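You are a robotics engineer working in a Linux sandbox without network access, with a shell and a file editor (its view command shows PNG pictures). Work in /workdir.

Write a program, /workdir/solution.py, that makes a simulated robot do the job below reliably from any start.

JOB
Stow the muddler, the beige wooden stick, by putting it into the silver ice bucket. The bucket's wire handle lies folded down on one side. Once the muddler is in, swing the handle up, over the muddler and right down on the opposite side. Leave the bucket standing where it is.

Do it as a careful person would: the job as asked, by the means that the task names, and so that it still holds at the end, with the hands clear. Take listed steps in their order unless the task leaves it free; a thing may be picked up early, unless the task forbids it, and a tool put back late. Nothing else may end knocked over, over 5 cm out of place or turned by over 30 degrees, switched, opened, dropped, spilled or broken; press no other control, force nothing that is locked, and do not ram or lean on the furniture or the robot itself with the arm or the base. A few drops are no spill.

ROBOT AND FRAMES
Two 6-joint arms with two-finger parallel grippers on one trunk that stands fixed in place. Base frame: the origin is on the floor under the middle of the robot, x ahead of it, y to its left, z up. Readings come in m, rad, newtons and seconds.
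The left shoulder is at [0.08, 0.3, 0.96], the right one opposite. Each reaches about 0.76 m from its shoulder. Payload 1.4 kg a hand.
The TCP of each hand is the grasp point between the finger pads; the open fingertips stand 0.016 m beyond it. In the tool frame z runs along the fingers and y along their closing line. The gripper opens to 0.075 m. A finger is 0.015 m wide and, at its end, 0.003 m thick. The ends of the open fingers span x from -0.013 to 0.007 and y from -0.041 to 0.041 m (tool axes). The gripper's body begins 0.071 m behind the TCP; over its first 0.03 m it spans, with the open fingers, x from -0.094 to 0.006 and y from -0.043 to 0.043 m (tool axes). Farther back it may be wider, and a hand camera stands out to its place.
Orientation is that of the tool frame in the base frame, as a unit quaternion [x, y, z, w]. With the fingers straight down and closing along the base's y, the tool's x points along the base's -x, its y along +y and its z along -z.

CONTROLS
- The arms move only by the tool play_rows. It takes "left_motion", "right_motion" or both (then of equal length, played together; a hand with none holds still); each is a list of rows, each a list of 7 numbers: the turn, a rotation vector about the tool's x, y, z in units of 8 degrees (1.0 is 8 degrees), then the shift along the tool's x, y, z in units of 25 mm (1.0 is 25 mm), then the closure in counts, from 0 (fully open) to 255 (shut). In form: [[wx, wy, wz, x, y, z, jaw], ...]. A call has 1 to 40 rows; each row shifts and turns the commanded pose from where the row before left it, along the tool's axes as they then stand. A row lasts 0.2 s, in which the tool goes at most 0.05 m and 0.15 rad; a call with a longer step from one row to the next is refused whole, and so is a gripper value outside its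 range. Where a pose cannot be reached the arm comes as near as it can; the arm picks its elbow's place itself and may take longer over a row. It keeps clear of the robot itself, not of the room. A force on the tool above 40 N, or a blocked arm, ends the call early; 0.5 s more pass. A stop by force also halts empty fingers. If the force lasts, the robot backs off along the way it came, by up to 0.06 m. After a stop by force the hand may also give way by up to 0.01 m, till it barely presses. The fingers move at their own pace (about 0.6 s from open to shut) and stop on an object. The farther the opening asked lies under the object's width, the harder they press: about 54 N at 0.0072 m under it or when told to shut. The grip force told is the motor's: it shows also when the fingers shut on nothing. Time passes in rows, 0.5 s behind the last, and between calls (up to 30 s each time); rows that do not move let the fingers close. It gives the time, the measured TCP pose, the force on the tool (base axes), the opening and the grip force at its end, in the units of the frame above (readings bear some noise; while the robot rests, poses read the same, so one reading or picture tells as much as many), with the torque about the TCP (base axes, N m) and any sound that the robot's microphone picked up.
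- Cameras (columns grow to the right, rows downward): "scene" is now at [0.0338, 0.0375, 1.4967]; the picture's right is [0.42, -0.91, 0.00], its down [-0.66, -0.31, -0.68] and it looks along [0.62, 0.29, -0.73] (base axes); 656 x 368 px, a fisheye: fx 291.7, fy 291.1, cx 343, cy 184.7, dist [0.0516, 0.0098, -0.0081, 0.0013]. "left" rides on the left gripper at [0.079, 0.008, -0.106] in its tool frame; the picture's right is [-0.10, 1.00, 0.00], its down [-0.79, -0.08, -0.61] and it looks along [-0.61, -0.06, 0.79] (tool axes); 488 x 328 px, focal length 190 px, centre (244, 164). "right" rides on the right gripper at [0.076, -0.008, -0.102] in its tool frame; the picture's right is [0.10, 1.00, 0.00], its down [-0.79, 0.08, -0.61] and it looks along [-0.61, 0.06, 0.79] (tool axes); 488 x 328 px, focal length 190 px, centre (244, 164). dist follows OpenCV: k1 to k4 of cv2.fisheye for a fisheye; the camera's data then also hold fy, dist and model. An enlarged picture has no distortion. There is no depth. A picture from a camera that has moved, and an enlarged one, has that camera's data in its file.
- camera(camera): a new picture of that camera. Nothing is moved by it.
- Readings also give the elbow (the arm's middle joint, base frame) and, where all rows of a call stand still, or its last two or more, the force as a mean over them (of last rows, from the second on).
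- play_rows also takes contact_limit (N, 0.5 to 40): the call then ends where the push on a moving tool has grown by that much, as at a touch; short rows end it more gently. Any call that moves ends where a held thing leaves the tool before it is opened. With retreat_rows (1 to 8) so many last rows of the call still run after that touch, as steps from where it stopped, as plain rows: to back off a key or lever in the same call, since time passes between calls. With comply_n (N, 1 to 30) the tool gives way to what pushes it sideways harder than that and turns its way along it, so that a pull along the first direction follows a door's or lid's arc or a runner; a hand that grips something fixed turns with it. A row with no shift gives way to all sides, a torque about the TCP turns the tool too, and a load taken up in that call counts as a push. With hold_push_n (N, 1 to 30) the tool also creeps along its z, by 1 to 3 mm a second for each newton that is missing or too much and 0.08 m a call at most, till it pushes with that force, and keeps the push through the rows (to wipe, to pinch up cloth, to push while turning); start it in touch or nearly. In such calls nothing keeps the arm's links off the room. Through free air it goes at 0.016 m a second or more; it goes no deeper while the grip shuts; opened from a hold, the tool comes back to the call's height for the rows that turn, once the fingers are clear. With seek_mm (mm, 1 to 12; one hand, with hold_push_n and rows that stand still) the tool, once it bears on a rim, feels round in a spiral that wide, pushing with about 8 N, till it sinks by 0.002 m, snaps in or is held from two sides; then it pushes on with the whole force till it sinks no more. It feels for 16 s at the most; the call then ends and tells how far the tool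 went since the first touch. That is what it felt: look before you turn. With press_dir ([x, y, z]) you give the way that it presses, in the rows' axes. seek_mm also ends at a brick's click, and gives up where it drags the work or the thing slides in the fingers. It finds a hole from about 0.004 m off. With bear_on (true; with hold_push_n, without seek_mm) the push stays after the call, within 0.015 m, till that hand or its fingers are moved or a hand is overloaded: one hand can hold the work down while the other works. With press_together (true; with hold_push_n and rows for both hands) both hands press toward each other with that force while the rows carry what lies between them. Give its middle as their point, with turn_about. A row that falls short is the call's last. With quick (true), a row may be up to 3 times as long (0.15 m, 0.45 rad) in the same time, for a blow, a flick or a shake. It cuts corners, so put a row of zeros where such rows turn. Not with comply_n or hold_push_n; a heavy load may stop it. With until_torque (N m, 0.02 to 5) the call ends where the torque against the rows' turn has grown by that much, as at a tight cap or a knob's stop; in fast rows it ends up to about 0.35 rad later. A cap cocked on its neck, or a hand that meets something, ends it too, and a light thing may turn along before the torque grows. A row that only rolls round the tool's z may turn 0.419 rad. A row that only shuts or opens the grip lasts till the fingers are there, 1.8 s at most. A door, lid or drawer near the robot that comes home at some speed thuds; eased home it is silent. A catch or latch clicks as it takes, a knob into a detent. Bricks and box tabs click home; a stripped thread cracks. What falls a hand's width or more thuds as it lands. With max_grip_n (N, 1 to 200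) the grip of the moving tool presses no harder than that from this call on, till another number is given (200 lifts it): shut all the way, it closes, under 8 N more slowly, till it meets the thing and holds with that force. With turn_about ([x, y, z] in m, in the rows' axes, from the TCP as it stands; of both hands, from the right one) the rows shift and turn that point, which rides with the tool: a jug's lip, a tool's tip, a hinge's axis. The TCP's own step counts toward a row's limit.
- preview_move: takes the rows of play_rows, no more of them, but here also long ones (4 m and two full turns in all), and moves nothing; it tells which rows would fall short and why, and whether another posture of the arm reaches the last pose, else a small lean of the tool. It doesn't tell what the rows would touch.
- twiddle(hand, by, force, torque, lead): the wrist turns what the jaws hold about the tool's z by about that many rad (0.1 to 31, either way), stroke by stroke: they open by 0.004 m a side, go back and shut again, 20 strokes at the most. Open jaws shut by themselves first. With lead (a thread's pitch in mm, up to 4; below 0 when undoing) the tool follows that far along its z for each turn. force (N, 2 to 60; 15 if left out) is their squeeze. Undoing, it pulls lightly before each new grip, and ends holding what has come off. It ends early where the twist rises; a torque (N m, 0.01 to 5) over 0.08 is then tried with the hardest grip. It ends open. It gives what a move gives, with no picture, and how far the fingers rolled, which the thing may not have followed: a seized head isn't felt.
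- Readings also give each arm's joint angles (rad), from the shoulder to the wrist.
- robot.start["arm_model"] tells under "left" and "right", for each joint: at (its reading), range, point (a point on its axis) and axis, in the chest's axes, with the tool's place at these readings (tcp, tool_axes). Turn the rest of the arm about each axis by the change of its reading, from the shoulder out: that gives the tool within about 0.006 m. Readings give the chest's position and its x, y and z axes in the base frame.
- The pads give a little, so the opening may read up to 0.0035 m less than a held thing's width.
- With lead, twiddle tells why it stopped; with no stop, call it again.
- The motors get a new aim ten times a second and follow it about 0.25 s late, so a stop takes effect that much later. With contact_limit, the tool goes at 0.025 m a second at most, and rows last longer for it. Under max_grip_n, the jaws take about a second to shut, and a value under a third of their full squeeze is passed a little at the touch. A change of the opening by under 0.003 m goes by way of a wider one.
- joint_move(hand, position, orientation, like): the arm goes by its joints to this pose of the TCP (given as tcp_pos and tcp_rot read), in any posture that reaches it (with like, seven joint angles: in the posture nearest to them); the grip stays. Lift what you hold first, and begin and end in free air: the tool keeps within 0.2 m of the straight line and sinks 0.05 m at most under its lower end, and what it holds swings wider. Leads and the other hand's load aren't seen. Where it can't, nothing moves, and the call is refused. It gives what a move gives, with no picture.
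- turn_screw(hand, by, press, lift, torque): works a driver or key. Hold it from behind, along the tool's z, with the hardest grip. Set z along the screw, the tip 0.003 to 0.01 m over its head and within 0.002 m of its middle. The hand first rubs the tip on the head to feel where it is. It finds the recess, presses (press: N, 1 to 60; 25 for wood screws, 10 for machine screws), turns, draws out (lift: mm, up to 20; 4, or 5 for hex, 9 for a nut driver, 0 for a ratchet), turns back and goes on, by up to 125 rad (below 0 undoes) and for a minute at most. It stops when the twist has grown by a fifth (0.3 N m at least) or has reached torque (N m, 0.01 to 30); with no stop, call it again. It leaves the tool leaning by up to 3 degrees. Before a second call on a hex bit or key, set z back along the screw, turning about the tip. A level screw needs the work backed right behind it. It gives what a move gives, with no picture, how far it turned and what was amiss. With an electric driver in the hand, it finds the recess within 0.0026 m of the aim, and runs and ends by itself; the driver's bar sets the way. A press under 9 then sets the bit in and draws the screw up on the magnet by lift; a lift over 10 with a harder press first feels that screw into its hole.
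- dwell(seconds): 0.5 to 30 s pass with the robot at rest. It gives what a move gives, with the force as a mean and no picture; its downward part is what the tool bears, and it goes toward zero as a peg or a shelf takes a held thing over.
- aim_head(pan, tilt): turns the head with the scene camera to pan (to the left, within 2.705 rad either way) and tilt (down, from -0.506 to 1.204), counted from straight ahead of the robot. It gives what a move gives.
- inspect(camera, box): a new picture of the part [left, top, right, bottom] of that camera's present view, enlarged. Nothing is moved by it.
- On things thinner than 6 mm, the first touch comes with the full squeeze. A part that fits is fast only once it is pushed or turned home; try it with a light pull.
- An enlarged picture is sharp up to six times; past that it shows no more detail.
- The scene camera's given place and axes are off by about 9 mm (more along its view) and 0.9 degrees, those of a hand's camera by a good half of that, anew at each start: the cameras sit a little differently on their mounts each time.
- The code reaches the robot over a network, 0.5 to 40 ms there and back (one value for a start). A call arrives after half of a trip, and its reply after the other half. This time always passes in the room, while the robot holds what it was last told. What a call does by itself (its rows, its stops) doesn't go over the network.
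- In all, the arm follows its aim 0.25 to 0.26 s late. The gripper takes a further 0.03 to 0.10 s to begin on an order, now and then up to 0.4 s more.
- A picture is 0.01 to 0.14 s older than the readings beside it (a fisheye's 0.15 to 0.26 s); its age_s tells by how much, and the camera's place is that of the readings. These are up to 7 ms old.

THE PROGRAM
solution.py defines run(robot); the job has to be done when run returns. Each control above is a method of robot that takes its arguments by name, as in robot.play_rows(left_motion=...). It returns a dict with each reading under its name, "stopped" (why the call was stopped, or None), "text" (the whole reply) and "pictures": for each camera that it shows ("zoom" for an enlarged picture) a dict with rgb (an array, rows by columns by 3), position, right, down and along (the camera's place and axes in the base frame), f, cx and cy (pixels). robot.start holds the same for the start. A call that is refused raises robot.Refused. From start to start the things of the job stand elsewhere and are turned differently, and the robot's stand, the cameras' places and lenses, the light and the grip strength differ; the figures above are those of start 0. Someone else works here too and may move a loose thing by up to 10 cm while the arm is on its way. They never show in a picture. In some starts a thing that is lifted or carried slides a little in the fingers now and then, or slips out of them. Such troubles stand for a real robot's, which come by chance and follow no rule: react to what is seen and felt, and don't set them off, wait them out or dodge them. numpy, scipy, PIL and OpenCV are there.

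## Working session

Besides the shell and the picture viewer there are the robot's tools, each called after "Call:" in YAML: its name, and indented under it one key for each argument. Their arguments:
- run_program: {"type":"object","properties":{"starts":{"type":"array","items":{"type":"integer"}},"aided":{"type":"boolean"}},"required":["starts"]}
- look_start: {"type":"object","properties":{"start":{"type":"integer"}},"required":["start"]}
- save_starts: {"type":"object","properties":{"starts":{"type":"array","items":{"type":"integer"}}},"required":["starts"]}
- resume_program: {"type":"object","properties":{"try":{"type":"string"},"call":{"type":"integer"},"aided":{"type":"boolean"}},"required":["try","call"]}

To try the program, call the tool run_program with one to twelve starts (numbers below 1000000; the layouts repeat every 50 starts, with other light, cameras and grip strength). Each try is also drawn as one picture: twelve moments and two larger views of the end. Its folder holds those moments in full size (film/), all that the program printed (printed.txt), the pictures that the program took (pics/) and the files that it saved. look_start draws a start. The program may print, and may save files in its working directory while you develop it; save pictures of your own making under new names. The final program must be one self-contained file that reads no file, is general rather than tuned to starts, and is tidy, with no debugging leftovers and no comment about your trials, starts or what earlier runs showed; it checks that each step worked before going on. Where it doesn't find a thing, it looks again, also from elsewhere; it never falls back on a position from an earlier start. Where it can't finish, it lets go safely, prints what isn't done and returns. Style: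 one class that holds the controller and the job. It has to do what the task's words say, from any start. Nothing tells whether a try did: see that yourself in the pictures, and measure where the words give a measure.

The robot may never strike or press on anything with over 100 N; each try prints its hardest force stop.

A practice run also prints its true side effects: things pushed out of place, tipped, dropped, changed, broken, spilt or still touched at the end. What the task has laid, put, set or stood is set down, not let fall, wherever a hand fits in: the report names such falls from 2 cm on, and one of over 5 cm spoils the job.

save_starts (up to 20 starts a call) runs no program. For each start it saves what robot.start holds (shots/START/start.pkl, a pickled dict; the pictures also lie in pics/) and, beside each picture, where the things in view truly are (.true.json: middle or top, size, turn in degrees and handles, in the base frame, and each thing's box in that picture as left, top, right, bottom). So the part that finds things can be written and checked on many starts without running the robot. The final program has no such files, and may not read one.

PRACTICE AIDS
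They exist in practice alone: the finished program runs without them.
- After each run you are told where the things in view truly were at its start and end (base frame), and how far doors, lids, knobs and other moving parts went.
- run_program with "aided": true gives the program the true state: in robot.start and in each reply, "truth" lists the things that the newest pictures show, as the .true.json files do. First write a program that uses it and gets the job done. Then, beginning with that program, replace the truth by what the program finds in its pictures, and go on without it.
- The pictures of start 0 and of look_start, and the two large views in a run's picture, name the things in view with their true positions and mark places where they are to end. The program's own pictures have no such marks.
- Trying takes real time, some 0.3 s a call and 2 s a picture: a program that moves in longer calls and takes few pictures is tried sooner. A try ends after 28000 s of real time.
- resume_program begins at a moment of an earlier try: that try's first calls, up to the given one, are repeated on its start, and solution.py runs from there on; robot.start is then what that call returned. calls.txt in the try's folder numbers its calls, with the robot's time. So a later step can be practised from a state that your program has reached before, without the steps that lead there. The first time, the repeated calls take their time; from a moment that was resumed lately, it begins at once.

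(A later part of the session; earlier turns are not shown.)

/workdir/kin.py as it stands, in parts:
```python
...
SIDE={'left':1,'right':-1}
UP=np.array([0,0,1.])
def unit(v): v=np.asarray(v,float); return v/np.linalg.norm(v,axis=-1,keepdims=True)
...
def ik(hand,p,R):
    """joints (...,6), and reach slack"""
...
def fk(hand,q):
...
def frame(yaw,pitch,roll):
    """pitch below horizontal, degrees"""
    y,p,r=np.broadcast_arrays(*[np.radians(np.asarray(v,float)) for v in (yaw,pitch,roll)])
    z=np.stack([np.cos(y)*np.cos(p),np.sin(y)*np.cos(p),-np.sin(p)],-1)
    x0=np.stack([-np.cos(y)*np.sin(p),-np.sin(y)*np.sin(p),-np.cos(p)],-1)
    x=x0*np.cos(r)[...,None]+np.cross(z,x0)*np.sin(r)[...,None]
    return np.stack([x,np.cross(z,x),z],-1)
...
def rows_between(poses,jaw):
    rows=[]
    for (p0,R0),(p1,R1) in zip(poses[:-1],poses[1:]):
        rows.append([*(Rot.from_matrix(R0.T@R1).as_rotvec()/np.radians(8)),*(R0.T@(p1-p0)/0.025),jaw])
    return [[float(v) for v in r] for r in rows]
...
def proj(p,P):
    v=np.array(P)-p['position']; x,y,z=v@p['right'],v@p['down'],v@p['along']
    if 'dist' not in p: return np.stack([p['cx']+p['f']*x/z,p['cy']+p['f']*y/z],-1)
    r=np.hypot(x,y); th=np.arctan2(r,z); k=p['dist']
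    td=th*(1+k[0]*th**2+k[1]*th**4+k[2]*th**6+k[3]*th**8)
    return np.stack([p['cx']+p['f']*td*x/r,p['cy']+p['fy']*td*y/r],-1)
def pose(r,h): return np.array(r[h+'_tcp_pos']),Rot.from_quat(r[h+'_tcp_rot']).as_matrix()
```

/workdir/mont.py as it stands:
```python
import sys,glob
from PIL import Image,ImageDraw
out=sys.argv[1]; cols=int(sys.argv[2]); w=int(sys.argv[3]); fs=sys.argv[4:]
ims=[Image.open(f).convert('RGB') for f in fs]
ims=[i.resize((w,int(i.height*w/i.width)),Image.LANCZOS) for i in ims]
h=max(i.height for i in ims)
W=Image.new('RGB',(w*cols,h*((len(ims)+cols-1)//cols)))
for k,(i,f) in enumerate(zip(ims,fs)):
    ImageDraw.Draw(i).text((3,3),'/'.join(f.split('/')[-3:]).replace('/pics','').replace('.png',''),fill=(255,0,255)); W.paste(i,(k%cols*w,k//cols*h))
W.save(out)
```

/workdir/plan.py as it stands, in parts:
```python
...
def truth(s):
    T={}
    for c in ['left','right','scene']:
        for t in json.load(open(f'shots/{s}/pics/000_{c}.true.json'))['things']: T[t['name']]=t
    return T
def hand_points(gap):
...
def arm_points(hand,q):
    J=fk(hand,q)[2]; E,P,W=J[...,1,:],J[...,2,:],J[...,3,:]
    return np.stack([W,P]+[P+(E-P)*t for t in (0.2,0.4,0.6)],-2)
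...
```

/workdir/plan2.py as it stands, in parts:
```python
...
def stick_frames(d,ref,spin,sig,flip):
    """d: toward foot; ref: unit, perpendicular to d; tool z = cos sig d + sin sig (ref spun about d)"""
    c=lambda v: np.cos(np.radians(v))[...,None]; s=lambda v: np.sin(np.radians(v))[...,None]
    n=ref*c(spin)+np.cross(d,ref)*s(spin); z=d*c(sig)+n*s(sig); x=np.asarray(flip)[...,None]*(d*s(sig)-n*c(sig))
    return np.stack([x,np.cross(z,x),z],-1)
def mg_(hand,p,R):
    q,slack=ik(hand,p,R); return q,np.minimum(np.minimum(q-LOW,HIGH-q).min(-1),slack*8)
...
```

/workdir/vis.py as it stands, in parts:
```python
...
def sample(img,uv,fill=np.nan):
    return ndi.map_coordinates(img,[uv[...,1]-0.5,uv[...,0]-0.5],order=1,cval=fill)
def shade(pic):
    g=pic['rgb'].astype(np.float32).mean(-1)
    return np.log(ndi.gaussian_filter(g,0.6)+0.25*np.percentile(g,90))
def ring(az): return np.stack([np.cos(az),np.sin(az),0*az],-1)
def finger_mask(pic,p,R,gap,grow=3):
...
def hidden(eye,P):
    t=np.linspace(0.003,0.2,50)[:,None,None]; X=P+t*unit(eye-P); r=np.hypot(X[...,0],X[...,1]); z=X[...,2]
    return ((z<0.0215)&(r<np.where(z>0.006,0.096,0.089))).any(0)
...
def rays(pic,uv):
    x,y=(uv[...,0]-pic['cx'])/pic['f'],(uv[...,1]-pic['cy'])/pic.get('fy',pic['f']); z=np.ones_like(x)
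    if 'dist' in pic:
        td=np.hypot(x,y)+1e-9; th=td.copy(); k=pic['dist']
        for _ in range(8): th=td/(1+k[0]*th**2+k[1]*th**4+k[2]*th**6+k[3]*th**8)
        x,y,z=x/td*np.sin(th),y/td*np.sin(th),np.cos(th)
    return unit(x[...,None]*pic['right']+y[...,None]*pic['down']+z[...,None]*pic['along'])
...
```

```bash
cd /workdir; cat > t.py <<'E'
from vis import *
import pickle,time
from PIL import Image
fits={(s,k):(C,Q) for s,k,C,Q in pickle.load(open('fits.pkl','rb'))}
def presence(pic,img,C,Q):
    az=np.radians(np.arange(0,360,2.)); u=ring(az); P=0.101*u-UP*0.003; eye=Q.T@(pic['position']-C); N=unit(np.cross(P-eye,np.cross(UP,u)))
    s=np.arange(-0.007,0.0071,0.0005); v=sample(img,proj(pic,C+(P[:,None]+N[:,None]*s[:,None])@Q.T))
    core=ndi.uniform_filter1d(v,5,axis=1); dark=(np.minimum(v[:,:-14],v[:,14:])-core[:,7:-7])[:,2:-2].max(1)
    rough=np.abs(v[:,:-4]+v[:,4:]-2*v[:,2:-2])[:,6:-6].mean(1)
    vis_=~hidden(eye,P)&np.isfinite(dark)
    return np.where(vis_,dark,np.nan),np.where(vis_,rough,np.nan)
rows=[]
for s in (1,3,7,15,25,31):
    D=pickle.load(open(f'runs/013_start{s}/data.pkl','rb')); az=D['T']['ice bucket']['yaw']-90
    for k in (1,4,7,10,11):
        d=D['data'][k]; pic=d['pic']; img=shade(pic)
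        if d['kind'] in SIDE:
            p,R=pose(d['r'],d['kind']); img[finger_mask(pic,p,R,d['r'][d['kind']+'_finger_gap'])]=np.nan
        a,b=presence(pic,img,*fits[s,k]); im=np.full((40,720,3),255,np.uint8); sh=int(round(90-az/2)); a,b=np.roll(a,sh),np.roll(b,sh)
        im[:,180]=im[:,540]=0; im[35]=200; im[0]=0 if k==1 else 220
        for v,c,g in ((a,(255,0,0),80),(b,(0,0,255),160)):
            for i in np.flatnonzero(np.isfinite(v)): cv2.circle(im,(int(i*4),int(35-np.clip(v[i]*g,-4,34))),1,c,-1)
        rows.append(im)
Image.fromarray(np.hstack([np.vstack(rows[:15]),np.vstack(rows[15:])])).save('pics/a.png')
E
python3 t.py
```

```text
(no output)
```

View /workdir/pics/a.png

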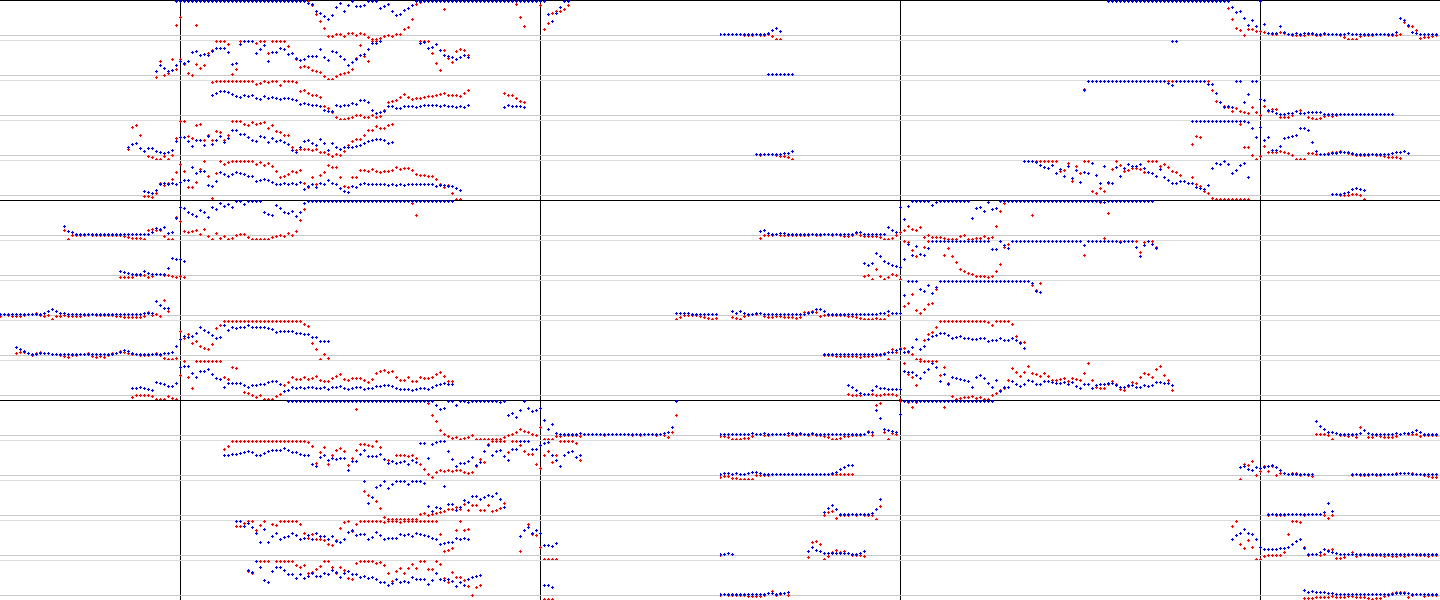

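```bash
cd /workdir; cat > mot.py <<'E'
import pickle
LOG=open('log.txt','w')
def log(*a): print(*a,file=LOG,flush=True)
LAG=np.array([0.004,0.0105,0.008,0.009,0.006,0.005])
class Mo:
    def __init__(s,robot):
        s.robot=robot; s.r=robot.start; s.sent={h:pose(s.r,h) for h in SIDE}; s.aim={h:s.q(h) for h in SIDE}; s.way={h:np.zeros(6) for h in SIDE}; s.trim={h:np.zeros(6) for h in SIDE}; s.jaw={h:0 for h in SIDE}
    def q(s,h): return ik(h,*pose(s.r,h))[0]
    def send(s,h,Q):
        P,R,_=fk(h,np.array(Q)); rows=rows_between([s.sent[h]]+list(zip(P,R)),s.jaw[h]); s.sent[h]=(P[-1],R[-1])
        for i in range(0,len(rows),40):
            s.r=s.robot.play_rows(**{h+'_motion':rows[i:i+40]})
            if s.r['stopped'] or 'reach' in s.r['text']: log('STOP',s.r['text'])
    def follow(s,h,q1,speed=1):
        path=np.linspace(s.aim[h],q1,30); P,R,_=fk(h,path)
        turn=Rot.from_matrix(np.swapaxes(R[:-1],1,2)@R[1:]).magnitude()
        t=np.r_[0,np.cumsum(np.max([np.linalg.norm(np.diff(P,axis=0),axis=1)/0.16,turn/0.5,np.abs(np.diff(path,axis=0)).max(1)/0.5],0))]/speed
        n=int(np.ceil(1.5*t[-1]/0.2))+2; u=np.linspace(0,1,n+1)[1:]; u=u*u*(3-2*u)*t[-1]; Q=np.stack([np.interp(u,t,c) for c in path.T],1); out=[]; anchor=s.aim[h].copy()
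        for q in Q:
            k=np.abs(q-anchor)>0.0015; s.way[h][k]=np.sign(q-anchor)[k]; anchor[k]=q[k]; out.append(q+s.way[h]*LAG+s.trim[h])
        s.aim[h]=q1; s.send(h,out)
    def err(s,h): return (pose(s.r,h)[0]-fk(h,s.aim[h])[0])*1e3
    def settle(s,h):
        e=s.aim[h]-s.q(h); k=np.abs(e)>0.002; same=np.sign(e)==s.way[h]
        s.trim[h]+=np.where(k&same,e,np.where(k,0.3*e,0)); s.way[h][k]=np.sign(e)[k]
        s.send(h,[s.aim[h]+s.way[h]*LAG+s.trim[h]]*2)
def run(robot):
    m=Mo(robot); robot.aim_head(pan=0.0,tilt=0.85); rng=np.random.default_rng(1); out={}
    for h in SIDE:
        m.follow(h,ik(h,np.array([0.36,0.36*SIDE[h],0.98]),frame(0,75,0))[0]); m.follow(h,ik(h,np.array([0.44,0.42*SIDE[h],1.0]),frame(0,68,0))[0])
        out[h]=(robot.camera(camera=h)['pictures'][h],robot.inspect(camera=h,box=[164,100,324,208])['pictures']['zoom'],{k:v for k,v in m.r.items() if k not in('pictures','truth','text')})
    pickle.dump(out,open('data.pkl','wb'))
    sp=robot.camera(camera='scene')['pictures']['scene']
    m.follow('right',ik('right',np.array([0.56,-0.3,1.1]),frame(0,25,90))[0]); u,v=proj(sp,pose(m.r,'right')[0]); robot.inspect(camera='scene',box=[int(u-35),int(v-35),int(u+35),int(v+35)])
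    h='left'
    for i in range(5):
        p=np.array([0.45,0.2,1.15])+rng.uniform(-1,1,3)*[0.05,0.08,0.04]; R=frame(rng.uniform(-40,20),rng.uniform(10,35),rng.uniform(-90,90))
        for d,sp in ((0,1),(0.04,0.4),(0.01,0.3)):
            p=p+d*unit(rng.normal(size=3)); m.follow(h,ik(h,p,R)[0],sp); e=[m.err(h)]; q=((m.q(h)-m.aim[h])*1e3).round(0); w=m.way[h].copy()
            for _ in range(3): m.settle(h); e.append(m.err(h))
            log(d,e[0].round(1),np.linalg.norm(e,axis=1).round(1),q*w,(m.trim[h]*1e3).round(0))
E
cat kin.py mot.py > solution.py
```

```text
(no output)
```

Call:
run_program:
  starts: [1,7,25]
  aided: true

```text
start 1: the program ran to its end; ended at 111 s after 72 calls; force stops 0; side effects: none; picture: runs/014_start1/film.png
truly, at the start (base frame, m): muddler middle [0.594, -0.121, 0.834], turned -5.0 degrees; ice bucket middle [0.605, 0.106, 0.915], turned -87.0 degrees; ice bucket handle middle [0.541, 0.104, 0.987], turned to 93.0 degrees (shut 93.0, open -93.0); cocktail cherry middle [0.779, 0.316, 0.833], turned -40.0 degrees; jigger middle [0.78, -0.285, 0.864], turned -90.0 degrees; garnish dish middle [0.795, 0.28, 0.835], turned -88.0 degrees; top tool unit drawer middle [0.73, -0.172, 0.692], slid to 0.0 (shut 0.0, open 0.475); tumbler middle [0.795, -0.4, 0.866], turned -90.0 degrees; bar spoon middle [0.755, -0.072, 0.824], turned -88.0 degrees; cocktail cherry middle [0.811, 0.35, 0.833], turned -90.0 degrees; shot glass middle [0.785, 0.48, 0.85], turned -90.0 degrees
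truly, at the end (base frame, m): muddler middle [0.594, -0.121, 0.834], turned -5.0 degrees; ice bucket middle [0.605, 0.106, 0.915], turned -87.0 degrees; ice bucket handle middle [0.541, 0.104, 0.987], turned to 93.0 degrees (shut 93.0, open -93.0); jigger middle [0.78, -0.285, 0.864], turned -90.0 degrees; tumbler middle [0.795, -0.4, 0.866], turned -90.0 degrees; bar spoon middle [0.755, -0.072, 0.824], turned -88.0 degrees; tumbler middle [0.807, -0.52, 0.866], turned -90.0 degrees
truly, parts that move: ice bucket handle turns from 93 (shut) to -93 (open) degrees: 93 at the start, 93 to 93 on the way, 93 at the end; top tool unit drawer slides from 0 (shut) to 475 (open) mm: 0 at the start, 0 to 0 on the way, 0 at the end

start 7: the program ran to its end; ended at 110 s after 72 calls; force stops 0; side effects: none; picture: runs/014_start7/film.png
truly, at the start (base frame, m): muddler middle [0.634, -0.367, 0.834], turned -145.0 degrees; ice bucket middle [0.579, -0.057, 0.915], turned -156.0 degrees; ice bucket handle middle [0.554, 0.002, 0.987], turned to 93.0 degrees (shut 93.0, open -93.0); jigger middle [0.78, -0.335, 0.864], turned -90.0 degrees; bar spoon middle [0.755, -0.142, 0.824], turned -88.0 degrees; top tool unit drawer middle [0.73, -0.222, 0.692], slid to 0.0 (shut 0.0, open 0.475); garnish dish middle [0.795, 0.23, 0.835], turned -88.0 degrees; shot glass middle [0.785, 0.43, 0.85], turned -90.0 degrees; tumbler middle [0.795, -0.45, 0.866], turned -90.0 degrees; shot glass middle [0.785, 0.51, 0.85], turned -90.0 degrees
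truly, at the end (base frame, m): muddler middle [0.634, -0.367, 0.834], turned -145.0 degrees; ice bucket middle [0.579, -0.057, 0.915], turned -156.0 degrees; ice bucket handle middle [0.554, 0.002, 0.987], turned to 93.0 degrees (shut 93.0, open -93.0); jigger middle [0.78, -0.335, 0.864], turned -90.0 degrees; bar spoon middle [0.755, -0.142, 0.824], turned -88.0 degrees; tumbler middle [0.795, -0.45, 0.866], turned -90.0 degrees; top tool unit drawer middle [0.73, -0.222, 0.692], slid to 0.0 (shut 0.0, open 0.475); tumbler middle [0.807, -0.57, 0.866], turned -90.0 degrees
truly, parts that move: ice bucket handle turns from 93 (shut) to -93 (open) degrees: 93 at the start, 93 to 93 on the way, 93 at the end; top tool unit drawer slides from 0 (shut) to 475 (open) mm: 0 at the start, 0 to 0 on the way, 0 at the end

start 25: the program ran to its end; ended at 111 s after 72 calls; force stops 0; side effects: none; picture: runs/014_start25/film.png
truly, at the start (base frame, m): muddler middle [0.669, -0.195, 0.834], turned 91.0 degrees; ice bucket middle [0.639, 0.148, 0.915], turned -14.0 degrees; ice bucket handle middle [0.623, 0.086, 0.987], turned to 93.0 degrees (shut 93.0, open -93.0); jigger middle [0.83, -0.285, 0.864], turned -90.0 degrees; top tool unit drawer middle [0.78, -0.172, 0.692], slid to 0.0 (shut 0.0, open 0.475)
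truly, at the end (base frame, m): muddler middle [0.669, -0.195, 0.834], turned 91.0 degrees; ice bucket middle [0.639, 0.148, 0.915], turned -14.0 degrees; ice bucket handle middle [0.623, 0.086, 0.987], turned to 93.0 degrees (shut 93.0, open -93.0); jigger middle [0.83, -0.285, 0.864], turned -90.0 degrees; tumbler middle [0.845, -0.4, 0.866], turned -90.0 degrees
truly, parts that move: ice bucket handle turns from 93 (shut) to -93 (open) degrees: 93 at the start, 93 to 93 on the way, 93 at the end; top tool unit drawer slides from 0 (shut) to 475 (open) mm: 0 at the start, 0 to 0 on the way, 0 at the end
```

```bash
cd /workdir; cat runs/014_start{1,25}/log.txt; python3 mont.py pics/a.png 5 390 $(for s in 1 7 25; do ls runs/014_start$s/pics/*.png | grep -v 000_ | grep -v scene; done)
```

```text
0 [-0.5 -0.6  0.3] [0.8 0.4 2.  2.9] [ 4.  2.  2.  1.  4. -2.] [-0. -1. -1. -0.  0. -5.]
0.04 [ 1.5 -0.7 -3. ] [3.4 2.9 0.6 2.4] [-2.  7. -2. -2. -4. -8.] [ 2. -2.  1.  0. -1.  1.]
0.01 [-1.   0.6  1. ] [1.5 0.9 4.1 5.4] [-2.  4. -1. -3. -3. -3.] [ 3. -2. -6. -1. -3. -0.]
0 [-0.  -0.1  3.5] [3.5 3.4 2.8 1.5] [ 2.  2. -4.  3. -5. -3.] [ 4. -1. -2. -1. -8.  2.]
0.04 [0.2 1.8 1.5] [2.3 6.1 2.  3.6] [-7.  4. -1.  2. -9. -6.] [-2. -2. -2. -2. -0. -3.]
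0.01 [-0.7 -0.7  2.3] [2.5 3.8 2.  2.7] [ 1.  5.  2. -6. -4. -1.] [-1. -2. -3.  3.  3. -3.]
0 [ 0.2 -1.  -2.5] [2.7 3.2 2.6 2.5] [-5.  6.  3.  8. -4.  2.] [ 3. -2. -5.  2. -2. -2.]
0.04 [ 0.8  0.6 -0.6] [1.2 1.7 1.6 3.8] [-2.  3. -0.  0.  1.  1.] [ 3. -2. -6.  2. -2. -1.]
0.01 [ 3.  -0.4  3.4] [4.5 2.5 2.5 2. ] [ 0.  4.  4. 14.  4.  4.] [ 3. -2. -6.  6. -3. -1.]
0 [ 1.5 -0.6  2.9] [3.3 1.6 1.4 1.1] [ 2.  3.  7.  6.  6. -1.] [ 2. -3. -8.  8. -4. -1.]
0.04 [-0.1 -0.1 -1.7] [1.7 1.6 1.8 4.2] [ 1. -0. -6. -4.  1. -1.] [  2.  -3. -13.  12.  -3.  -1.]
0.01 [-0.8  0.7  0.7] [1.3 1.4 1.5 1. ] [ 0.  3. 10. 16.  2. -1.] [ 2. -3. -9.  5. -3. -0.]
0 [-0.9 -0.2  4.1] [4.2 4.4 3.4 5.1] [ 1.  7. -2.  5.  6.  1.] [ 2. -1. -9.  6. -4.  1.]
0.04 [-0.9 -0.3  3.1] [3.2 1.7 4.  2.8] [ -3.   1. -10. -10.  -4.  -5.] [ 3. -0. -5. -3. -6.  5.]
0.01 [-0.2 -0.3  2.7] [2.8 3.3 6.4 2.6] [ -4.   5.   3. -12.  -6.   4.] [-1.  2. -3.  1. -0.  3.]
0 [-0.5  0.   0.1] [0.5 1.4 1.8 2.1] [-1.  1. -1. -4. -4. -3.] [-3. -1. -1. -2.  5. -2.]
0.04 [ 1.  -0.4 -0.6] [1.2 2.  1.8 4.2] [-2.  6.  5.  3. -5.  0.] [-1. -2.  1. -2.  1. -3.]
0.01 [-1.1 -0.2  1.6] [1.9 1.4 3.2 1.8] [ 2.  5.  2.  2.  2. -3.] [ 0. -0.  1. -4. -2. -2.]
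0 [-1.6 -1.7  1.9] [3.  3.4 3.5 1.6] [ 7.  6.  4.  6. -3. -2.] [ 2. -0.  1. -2.  0. -1.]
0.04 [-1.   0.3  0.9] [1.3 1.5 2.4 3.2] [ 2.  3. -1.  4.  3.  2.] [ 2. -0.  1. -4.  0. -1.]
0.01 [-0.2  0.2  1.8] [1.8 3.5 4.  2.7] [ 5.  3.  3. -7. 10.  5.] [ 4.  0.  2.  1. -4. -1.]
0 [ 0.2 -0.6 -3.1] [3.2 2.  1.6 2.9] [ 1.  6. -0.  6.  6. -0.] [ 3. -1.  2. -2. -3. -1.]
0.04 [ 0.3  0.4 -1.5] [1.6 1.5 3.2 4.5] [-3.  5. -3. -6. -5.  0.] [ 2. -2.  3. -8.  0. -1.]
0.01 [ 1.8 -0.3  2.5] [3.1 2.2 2.6 2.9] [1. 3. 4. 7. 4. 2.] [ 3. -2.  1. -2. -1. -1.]
0 [ 2.2 -0.4  1.2] [2.5 2.3 2.4 1.3] [-1.  5.  4.  8. -1.  4.] [ 3. -3.  0. -3. -2. -0.]
0.04 [ 0.   0.3 -1.2] [1.2 0.7 1.4 1.6] [ -3.  -5. -10.  -9.  -7.  -5.] [ 1.  1. -3. -2. -0. -1.]
0.01 [ 0.8 -1.1  0.9] [1.6 0.9 1.1 1.3] [ 1.  1.  2.  4. -1.  2.] [ 2. -1. -3. -1. -2. -0.]
0 [-1.1  0.1  2.8] [3.  1.8 3.4 4.1] [ 1.  6. -2.  0.  5. -2.] [ 2. -1. -5. -1. -2. -3.]
0.04 [-2.2  0.5  3.7] [4.3 2.4 2.6 2. ] [  2.   7.  -8. -11.   2.  -7.] [ 2.  3. -3. -6. -0. -2.]
0.01 [-0.6  1.   3.2] [3.4 3.  1.5 1.6] [ 4.  6.  0. -6.  2. -2.] [ 1.  4. -3. -2.  1. -3.]
```

View /workdir/pics/a.png

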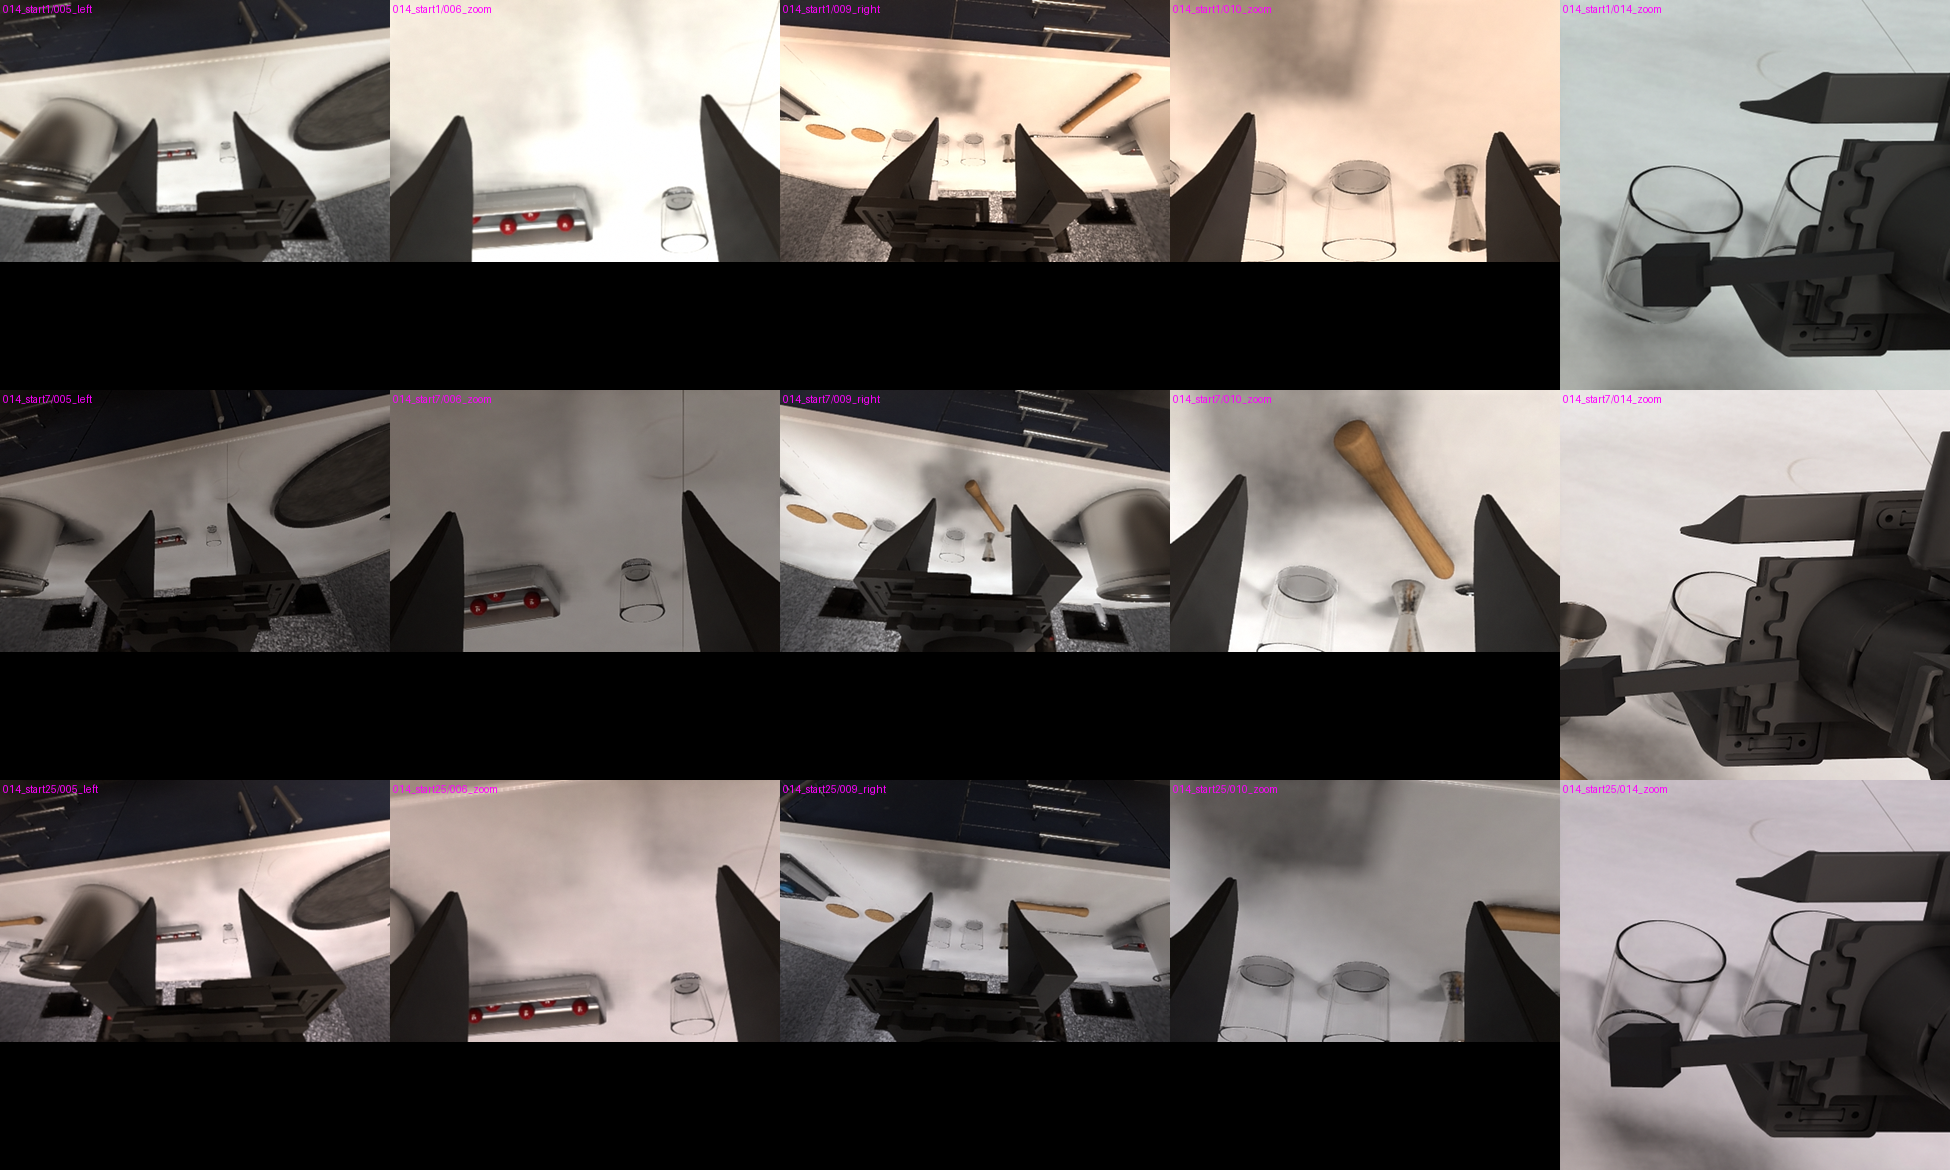

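```bash
cd /workdir; cat > t.py <<'E'
from vis import *
import pickle
def tips(pic,p,R,gap):
    g=ndi.gaussian_filter(pic['rgb'].astype(np.float32).max(-1),1.0); out=[]
    dark=g<0.5*(np.percentile(g,3)+np.median(g))*0.85; dark=ndi.binary_opening(dark,np.ones((3,3))); lab,_=ndi.label(dark)
    for s in (-1,1):
        u,v=proj(pic,p+R@[0,s*(gap/2+0.008),-0.02]).astype(int); k=lab[min(v,lab.shape[0]-1),np.clip(u,0,lab.shape[1]-1)]
        yy,xx=np.nonzero(lab==k); top=yy.min(); out.append([xx[yy<top+4].mean()+0.5,top])
    return np.array(out)
for s in (1,7,25):
    D=pickle.load(open(f'runs/014_start{s}/data.pkl','rb'))
    for h in SIDE:
        full,pic,r=D[h]; p,R=pose(r,h); gap=r[h+'_finger_gap']; uv=tips(pic,p,R,gap); T=p+np.array([[0.006,-gap/2-0.0013,0.016],[0.006,gap/2+0.0013,0.016]])@R.T
        d=rays(pic,uv); A=np.eye(3)-d[:,:,None]*d[:,None]; eye=np.linalg.solve(A.sum(0),np.einsum('nij,nj->i',A,T))
        print(s,h,(uv-proj(pic,T)).round(1).tolist(),'mount',(R.T@(eye-pic['position'])*1e3).round(1),'res',(np.linalg.norm(np.einsum('nij,nj->ni',A,T-eye),axis=1)*1e3).round(2),'given',(R.T@(pic['position']-p)*1e3).round(1),full['f'])
E
python3 t.py
```

```text
1 left [[-0.9, 5.9], [-5.3, 5.8]] mount [ 2.   1.  -0.8] res [0.08 0.08] given [  78.5    7.7 -105.4] 189.7
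1 right [[158.5, -111.8], [13.5, 27.6]] mount [ -7.9 -21.5  -8.8] res [23.72 23.72] given [  78.9   -7.3 -106.6] 189.7
7 left [[-11.9, 7.9], [-26.2, 8.3]] mount [ 4.6  5.4 -4.3] res [0.12 0.12] given [  80.5    8.  -106.4] 189.7
7 right [[-2.1, -7.9], [-4.7, -9.1]] mount [-0.9  0.9 -2.4] res [0.14 0.14] given [  79.6   -8.2 -107. ] 189.7
25 left [[-67.6, -8.9], [22.6, -13.2]] mount [-19.    2.5  26.3] res [0.35 0.35] given [  80.8    8.7 -106.2] 189.7
25 right [[-14.2, 7.2], [-15.3, 10.6]] mount [2.4 3.4 0.9] res [0.46 0.46] given [  80.    -8.2 -106.9] 189.7
```

```bash
cd /workdir; cat > t.py <<'E'
from vis import *
import pickle
from PIL import Image
TIP=np.array([[0.006,0,0.016],[0.006,0.0025,0.016],[-0.007,0,0.016],[-0.045,0,-0.025],[0.007,0,-0.025],[0.007,0.0155,-0.025]])
ims=[]
for s in (1,7,25):
    D=pickle.load(open(f'runs/014_start{s}/data.pkl','rb'))
    for h in SIDE:
        full,pic,r=D[h]; p,R=pose(r,h); gap=r[h+'_finger_gap']; img=shade(pic); uv=[]; T=[]; sc=[]; im=cv2.resize(pic['rgb'],None,fx=4,fy=4,interpolation=cv2.INTER_CUBIC)
        for side in (-1,1):
            P=p+((TIP+[0,gap/2,0])*[1,side,1])@R.T; q=proj(pic,P); o=q[0]-[30,16]
            t=np.ones((64,60),np.uint8)*255; cv2.fillConvexPoly(t,cv2.convexHull(np.round((q-o-0.5)*16).astype(np.int32)),0,cv2.LINE_AA,4)
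            m=cv2.matchTemplate(img,t.astype(np.float32),cv2.TM_CCOEFF_NORMED); _,v,_,at=cv2.minMaxLoc(m); uv.append(np.add(at,[30,16])); T.append(P[0]); sc.append(round(v,2))
            cv2.polylines(im,[cv2.convexHull(np.round((q-q[0]+uv[-1])*4).astype(np.int32))],True,(0,255,0),1); u,v=uv[-1]*4; ims.append(np.pad(im,((200,200),(200,200),(0,0)))[v+140:v+500,u+50:u+350])
        uv,T=np.array(uv),np.array(T)
        d=rays(pic,uv); A=np.eye(3)-d[:,:,None]*d[:,None]; eye=np.linalg.solve(A.sum(0),np.einsum('nij,nj->i',A,T))
        print(s,h,sc,'mount',(R.T@(eye-pic['position'])*1e3).round(1),'res',(np.linalg.norm(np.einsum('nij,nj->ni',A,T-eye),axis=1)*1e3).round(2),gap)
Image.fromarray(np.vstack([np.hstack(ims[:6]),np.hstack(ims[6:])])).save('pics/a.png')
E
python3 t.py
```

```text
1 left [0.95, 0.94] mount [ 3.   1.  -1.2] res [0.09 0.09] 0.0749
1 right [0.92, 0.95] mount [ 6.1 -3.9  4. ] res [0.32 0.32] 0.0749
7 left [0.95, 0.91] mount [ 5.6  5.5 -4.6] res [0. 0.] 0.075
7 right [0.91, 0.95] mount [-0.   0.6 -2.8] res [0.13 0.13] 0.075
25 left [0.97, 0.97] mount [-7.4 -2.3  9.1] res [0.41 0.41] 0.0749
25 right [0.93, 0.91] mount [3.  3.2 0.9] res [0.09 0.09] 0.0751
```

View /workdir/pics/a.png

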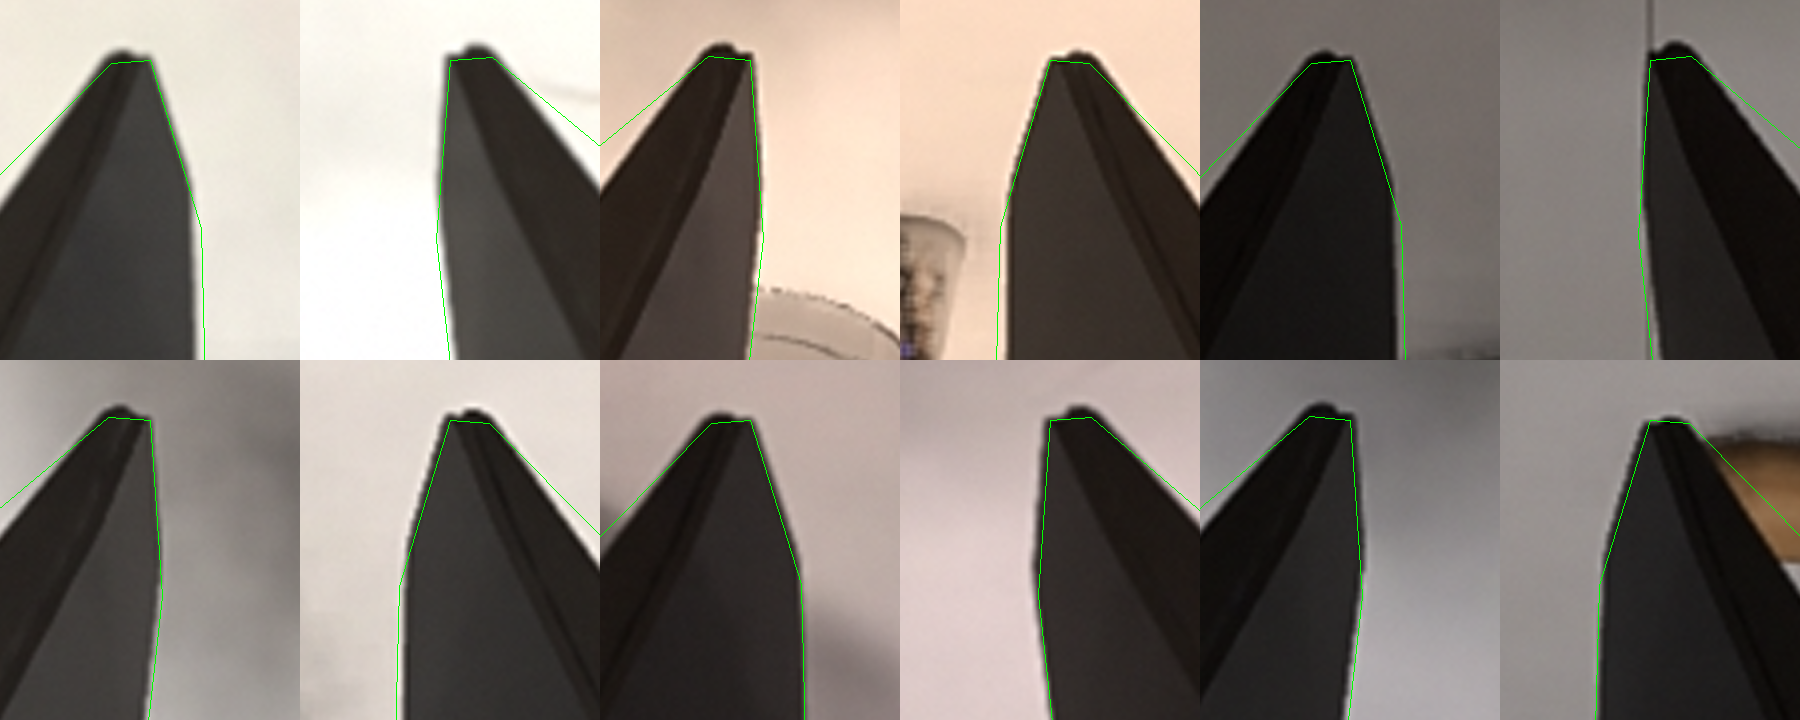

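```bash
cd /workdir; cat > plan3.py <<'E'
from plan import truth,hand_points,arm_points
from kin import *
from plan2 import stick_frames,mg_
def bucket_dist(P,B):
    r=np.hypot(P[...,0]-B[0],P[...,1]-B[1]); z=P[...,2]-0.82
    t=np.clip(z/0.187,0,1); return np.hypot(r-0.078-0.011*t,z-0.187*t)-0.0045
def room(hand,q,B,gap):
    p,R,_=fk(hand,q); hp=hand_points(gap); P=p[:,None]+np.einsum('nij,kj->nki',R,hp); pad=np.clip((0.016-hp[:,2])*0.12,0,0.012)
    return np.minimum((bucket_dist(P,B)-pad).min(1),bucket_dist(arm_points(hand,q),B).min(1)-0.05),(P[:,hp[:,2]<-0.05,2]-0.82).min(1)
def picks(hand,B,M,d0):
    end,g,sig,flip,rho=[v.ravel() for v in np.meshgrid([1,-1],[0.1,0.12,0.14,0.16,0.18],np.arange(35,106,5.),[1,-1],np.arange(-60,61,5.))]
    d=end[:,None]*d0; R=stick_frames(d,-UP,rho,sig,flip); p=M+d*(0.1025-g)[:,None]+UP*0.003
    q,mg=mg_(hand,p,R); mg=np.minimum(mg,mg_(hand,p+UP*0.04-0.02*R[...,2],R)[1]); i=np.flatnonzero(mg>0.1)
    if not len(i): return []
    cl,low=room(hand,q[i],B,0.05); i=i[(cl>0.008)&(low>0.018)]
    c=(rho[i]/20)**2+((g[i]-0.115)/0.05)**2+0.1/mg[i]+((sig[i]-75)/60)**2; i=i[np.argsort(c)]
    return [(end[j],g[j],sig[j],flip[j],rho[j],round(mg[j],2)) for j in i]
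if __name__=='__main__':
  for s in range(40):
    T=truth(s); b=T['ice bucket']; B=np.array(b['centre']); m=T['muddler']; M=np.array(m['centre']); a=np.radians(m['yaw']); d=np.array([np.cos(a),np.sin(a),0])
    print(s,B[:2],M[:2],m['yaw']%180,*[(h[0],*map(float,o[0]),'min',float(min(abs(x[4]) for x in o))) for h in ('right','left') for o in [picks(h,B,M,d)] if o])
E
python3 plan3.py
```

```text
0 [0.579 0.13 ] [ 0.555 -0.191] 97.0 ('r', 1.0, 0.12, 75.0, -1.0, -10.0, 0.35, 'min', 5.0) ('l', -1.0, 0.14, 45.0, -1.0, 20.0, 0.12, 'min', 15.0)
1 [0.605 0.106] [ 0.594 -0.121] 175.0 ('r', 1.0, 0.12, 55.0, -1.0, 0.0, 0.51, 'min', 0.0) ('l', 1.0, 0.14, 45.0, -1.0, -15.0, 0.21, 'min', 0.0)
2 [0.495 0.022] [ 0.56  -0.212] 49.0 ('r', -1.0, 0.12, 60.0, -1.0, 0.0, 0.62, 'min', 0.0)
3 [0.585 0.082] [ 0.612 -0.294] 143.0 ('r', -1.0, 0.12, 55.0, -1.0, 0.0, 0.44, 'min', 0.0)
4 [0.57  0.088] [ 0.553 -0.268] 133.0 ('r', 1.0, 0.12, 60.0, -1.0, 0.0, 0.58, 'min', 0.0)
5 [0.572 0.001] [ 0.569 -0.284] 40.0 ('r', -1.0, 0.12, 60.0, -1.0, 0.0, 0.61, 'min', 0.0)
6 [0.578 0.186] [ 0.561 -0.221] 124.0 ('r', -1.0, 0.12, 65.0, -1.0, 5.0, 0.39, 'min', 0.0) ('l', -1.0, 0.18, 45.0, -1.0, 5.0, 0.19, 'min', 0.0)
7 [ 0.579 -0.057] [ 0.634 -0.367] 35.0 ('r', -1.0, 0.12, 50.0, -1.0, -5.0, 0.45, 'min', 0.0)
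8 [0.606 0.161] [ 0.581 -0.199] 112.0 ('r', 1.0, 0.12, 75.0, 1.0, 10.0, 0.25, 'min', 5.0) ('l', 1.0, 0.16, 45.0, -1.0, 20.0, 0.14, 'min', 10.0)
9 [0.584 0.076] [ 0.559 -0.264] 70.0 ('r', -1.0, 0.12, 65.0, -1.0, -5.0, 0.43, 'min', 0.0)
10 [0.581 0.099] [ 0.589 -0.2  ] 7.0 ('r', 1.0, 0.12, 60.0, -1.0, 0.0, 0.6, 'min', 0.0) ('l', 1.0, 0.18, 50.0, -1.0, -35.0, 0.19, 'min', 35.0)
11 [0.588 0.141] [ 0.689 -0.199] 2.0 ('r', 1.0, 0.12, 45.0, -1.0, 0.0, 0.38, 'min', 0.0)
12 [0.613 0.081] [ 0.602 -0.274] 1.0 ('r', 1.0, 0.12, 60.0, -1.0, 0.0, 0.57, 'min', 0.0)
13 [0.615 0.057] [ 0.693 -0.204] 116.0 ('r', -1.0, 0.12, 75.0, 1.0, 30.0, 0.2, 'min', 30.0)
14 [0.615 0.03 ] [ 0.676 -0.216] 117.0 ('r', -1.0, 0.12, 75.0, 1.0, 25.0, 0.21, 'min', 20.0)
15 [0.607 0.146] [ 0.668 -0.171] 55.0 ('r', -1.0, 0.12, 45.0, -1.0, -5.0, 0.23, 'min', 0.0)
16 [0.591 0.211] [ 0.565 -0.074] 23.0 ('r', -1.0, 0.12, 55.0, -1.0, 0.0, 0.68, 'min', 0.0) ('l', -1.0, 0.12, 45.0, -1.0, -15.0, 0.15, 'min', 15.0)
17 [0.617 0.126] [ 0.625 -0.199] 128.0 ('r', -1.0, 0.12, 65.0, 1.0, 5.0, 0.16, 'min', 0.0)
18 [0.606 0.082] [ 0.623 -0.181] 137.0 ('r', -1.0, 0.12, 45.0, -1.0, 5.0, 0.34, 'min', 0.0)
19 [0.579 0.211] [ 0.551 -0.026] 124.0 ('r', -1.0, 0.12, 75.0, -1.0, 20.0, 0.3, 'min', 15.0) ('l', -1.0, 0.12, 50.0, -1.0, 0.0, 0.49, 'min', 0.0)
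20 [0.602 0.144] [ 0.695 -0.165] 115.0 ('r', 1.0, 0.12, 55.0, -1.0, 30.0, 0.1, 'min', 30.0)
21 [0.563 0.196] [ 0.661 -0.119] 118.0 ('r', -1.0, 0.12, 65.0, -1.0, 30.0, 0.23, 'min', 30.0) ('l', -1.0, 0.18, 45.0, -1.0, 20.0, 0.18, 'min', 20.0)
22 [ 0.606 -0.015] [ 0.609 -0.303] 30.0 ('r', -1.0, 0.12, 55.0, -1.0, 0.0, 0.55, 'min', 0.0)
23 [0.616 0.048] [ 0.608 -0.225] 65.0 ('r', 1.0, 0.12, 50.0, -1.0, -5.0, 0.38, 'min', 0.0)
24 [0.568 0.146] [ 0.622 -0.088] 67.0 ('r', -1.0, 0.12, 45.0, -1.0, -5.0, 0.33, 'min', 0.0) ('l', -1.0, 0.1, 85.0, -1.0, -45.0, 0.21, 'min', 45.0)
25 [0.639 0.148] [ 0.669 -0.195] 91.0 ('r', 1.0, 0.12, 65.0, -1.0, -25.0, 0.1, 'min', 25.0)
26 [0.635 0.019] [ 0.679 -0.241] 4.0 ('r', -1.0, 0.12, 45.0, -1.0, 0.0, 0.51, 'min', 0.0)
27 [0.622 0.015] [ 0.605 -0.303] 82.0 ('r', 1.0, 0.12, 70.0, -1.0, -15.0, 0.27, 'min', 10.0)
28 [0.607 0.062] [ 0.553 -0.093] 170.0 ('r', 1.0, 0.12, 55.0, -1.0, 0.0, 0.63, 'min', 0.0) ('l', 1.0, 0.12, 45.0, -1.0, -5.0, 0.35, 'min', 0.0)
29 [0.593 0.101] [ 0.663 -0.137] 83.0 ('r', 1.0, 0.12, 45.0, -1.0, -20.0, 0.16, 'min', 20.0)
30 [0.622 0.208] [ 0.632 -0.047] 171.0 ('r', -1.0, 0.12, 45.0, -1.0, 5.0, 0.34, 'min', 0.0) ('l', -1.0, 0.14, 45.0, -1.0, -5.0, 0.24, 'min', 0.0)
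31 [0.652 0.087] [ 0.732 -0.173] 72.0 ('r', -1.0, 0.14, 50.0, -1.0, -30.0, 0.13, 'min', 30.0)
32 [0.599 0.17 ] [ 0.648 -0.114] 125.0 ('r', 1.0, 0.12, 75.0, 1.0, 25.0, 0.22, 'min', 20.0) ('l', 1.0, 0.16, 45.0, -1.0, 15.0, 0.11, 'min', 5.0)
33 [0.574 0.167] [ 0.548 -0.145] 83.0 ('r', -1.0, 0.12, 60.0, -1.0, -5.0, 0.41, 'min', 0.0) ('l', 1.0, 0.14, 45.0, -1.0, 20.0, 0.2, 'min', 20.0)
34 [0.64  0.205] [ 0.674 -0.011] 159.0 ('r', 1.0, 0.14, 45.0, -1.0, 20.0, 0.19, 'min', 10.0) ('l', 1.0, 0.14, 45.0, -1.0, -5.0, 0.15, 'min', 0.0)
35 [0.626 0.175] [ 0.688 -0.207] 64.0 ('r', -1.0, 0.12, 45.0, -1.0, -15.0, 0.17, 'min', 10.0)
36 [0.598 0.142] [ 0.582 -0.158] 28.0 ('r', -1.0, 0.12, 60.0, -1.0, 0.0, 0.56, 'min', 0.0) ('l', -1.0, 0.12, 55.0, -1.0, -40.0, 0.13, 'min', 35.0)
37 [0.574 0.076] [ 0.535 -0.288] 104.0 ('r', -1.0, 0.12, 75.0, 1.0, 5.0, 0.45, 'min', 0.0)
38 [0.596 0.124] [ 0.598 -0.166] 119.0 ('r', 1.0, 0.12, 70.0, 1.0, 15.0, 0.32, 'min', 10.0) ('l', 1.0, 0.16, 45.0, -1.0, 10.0, 0.12, 'min', 0.0)
39 [0.555 0.083] [ 0.668 -0.23 ] 63.0 ('r', -1.0, 0.12, 45.0, -1.0, -10.0, 0.19, 'min', 5.0)
```

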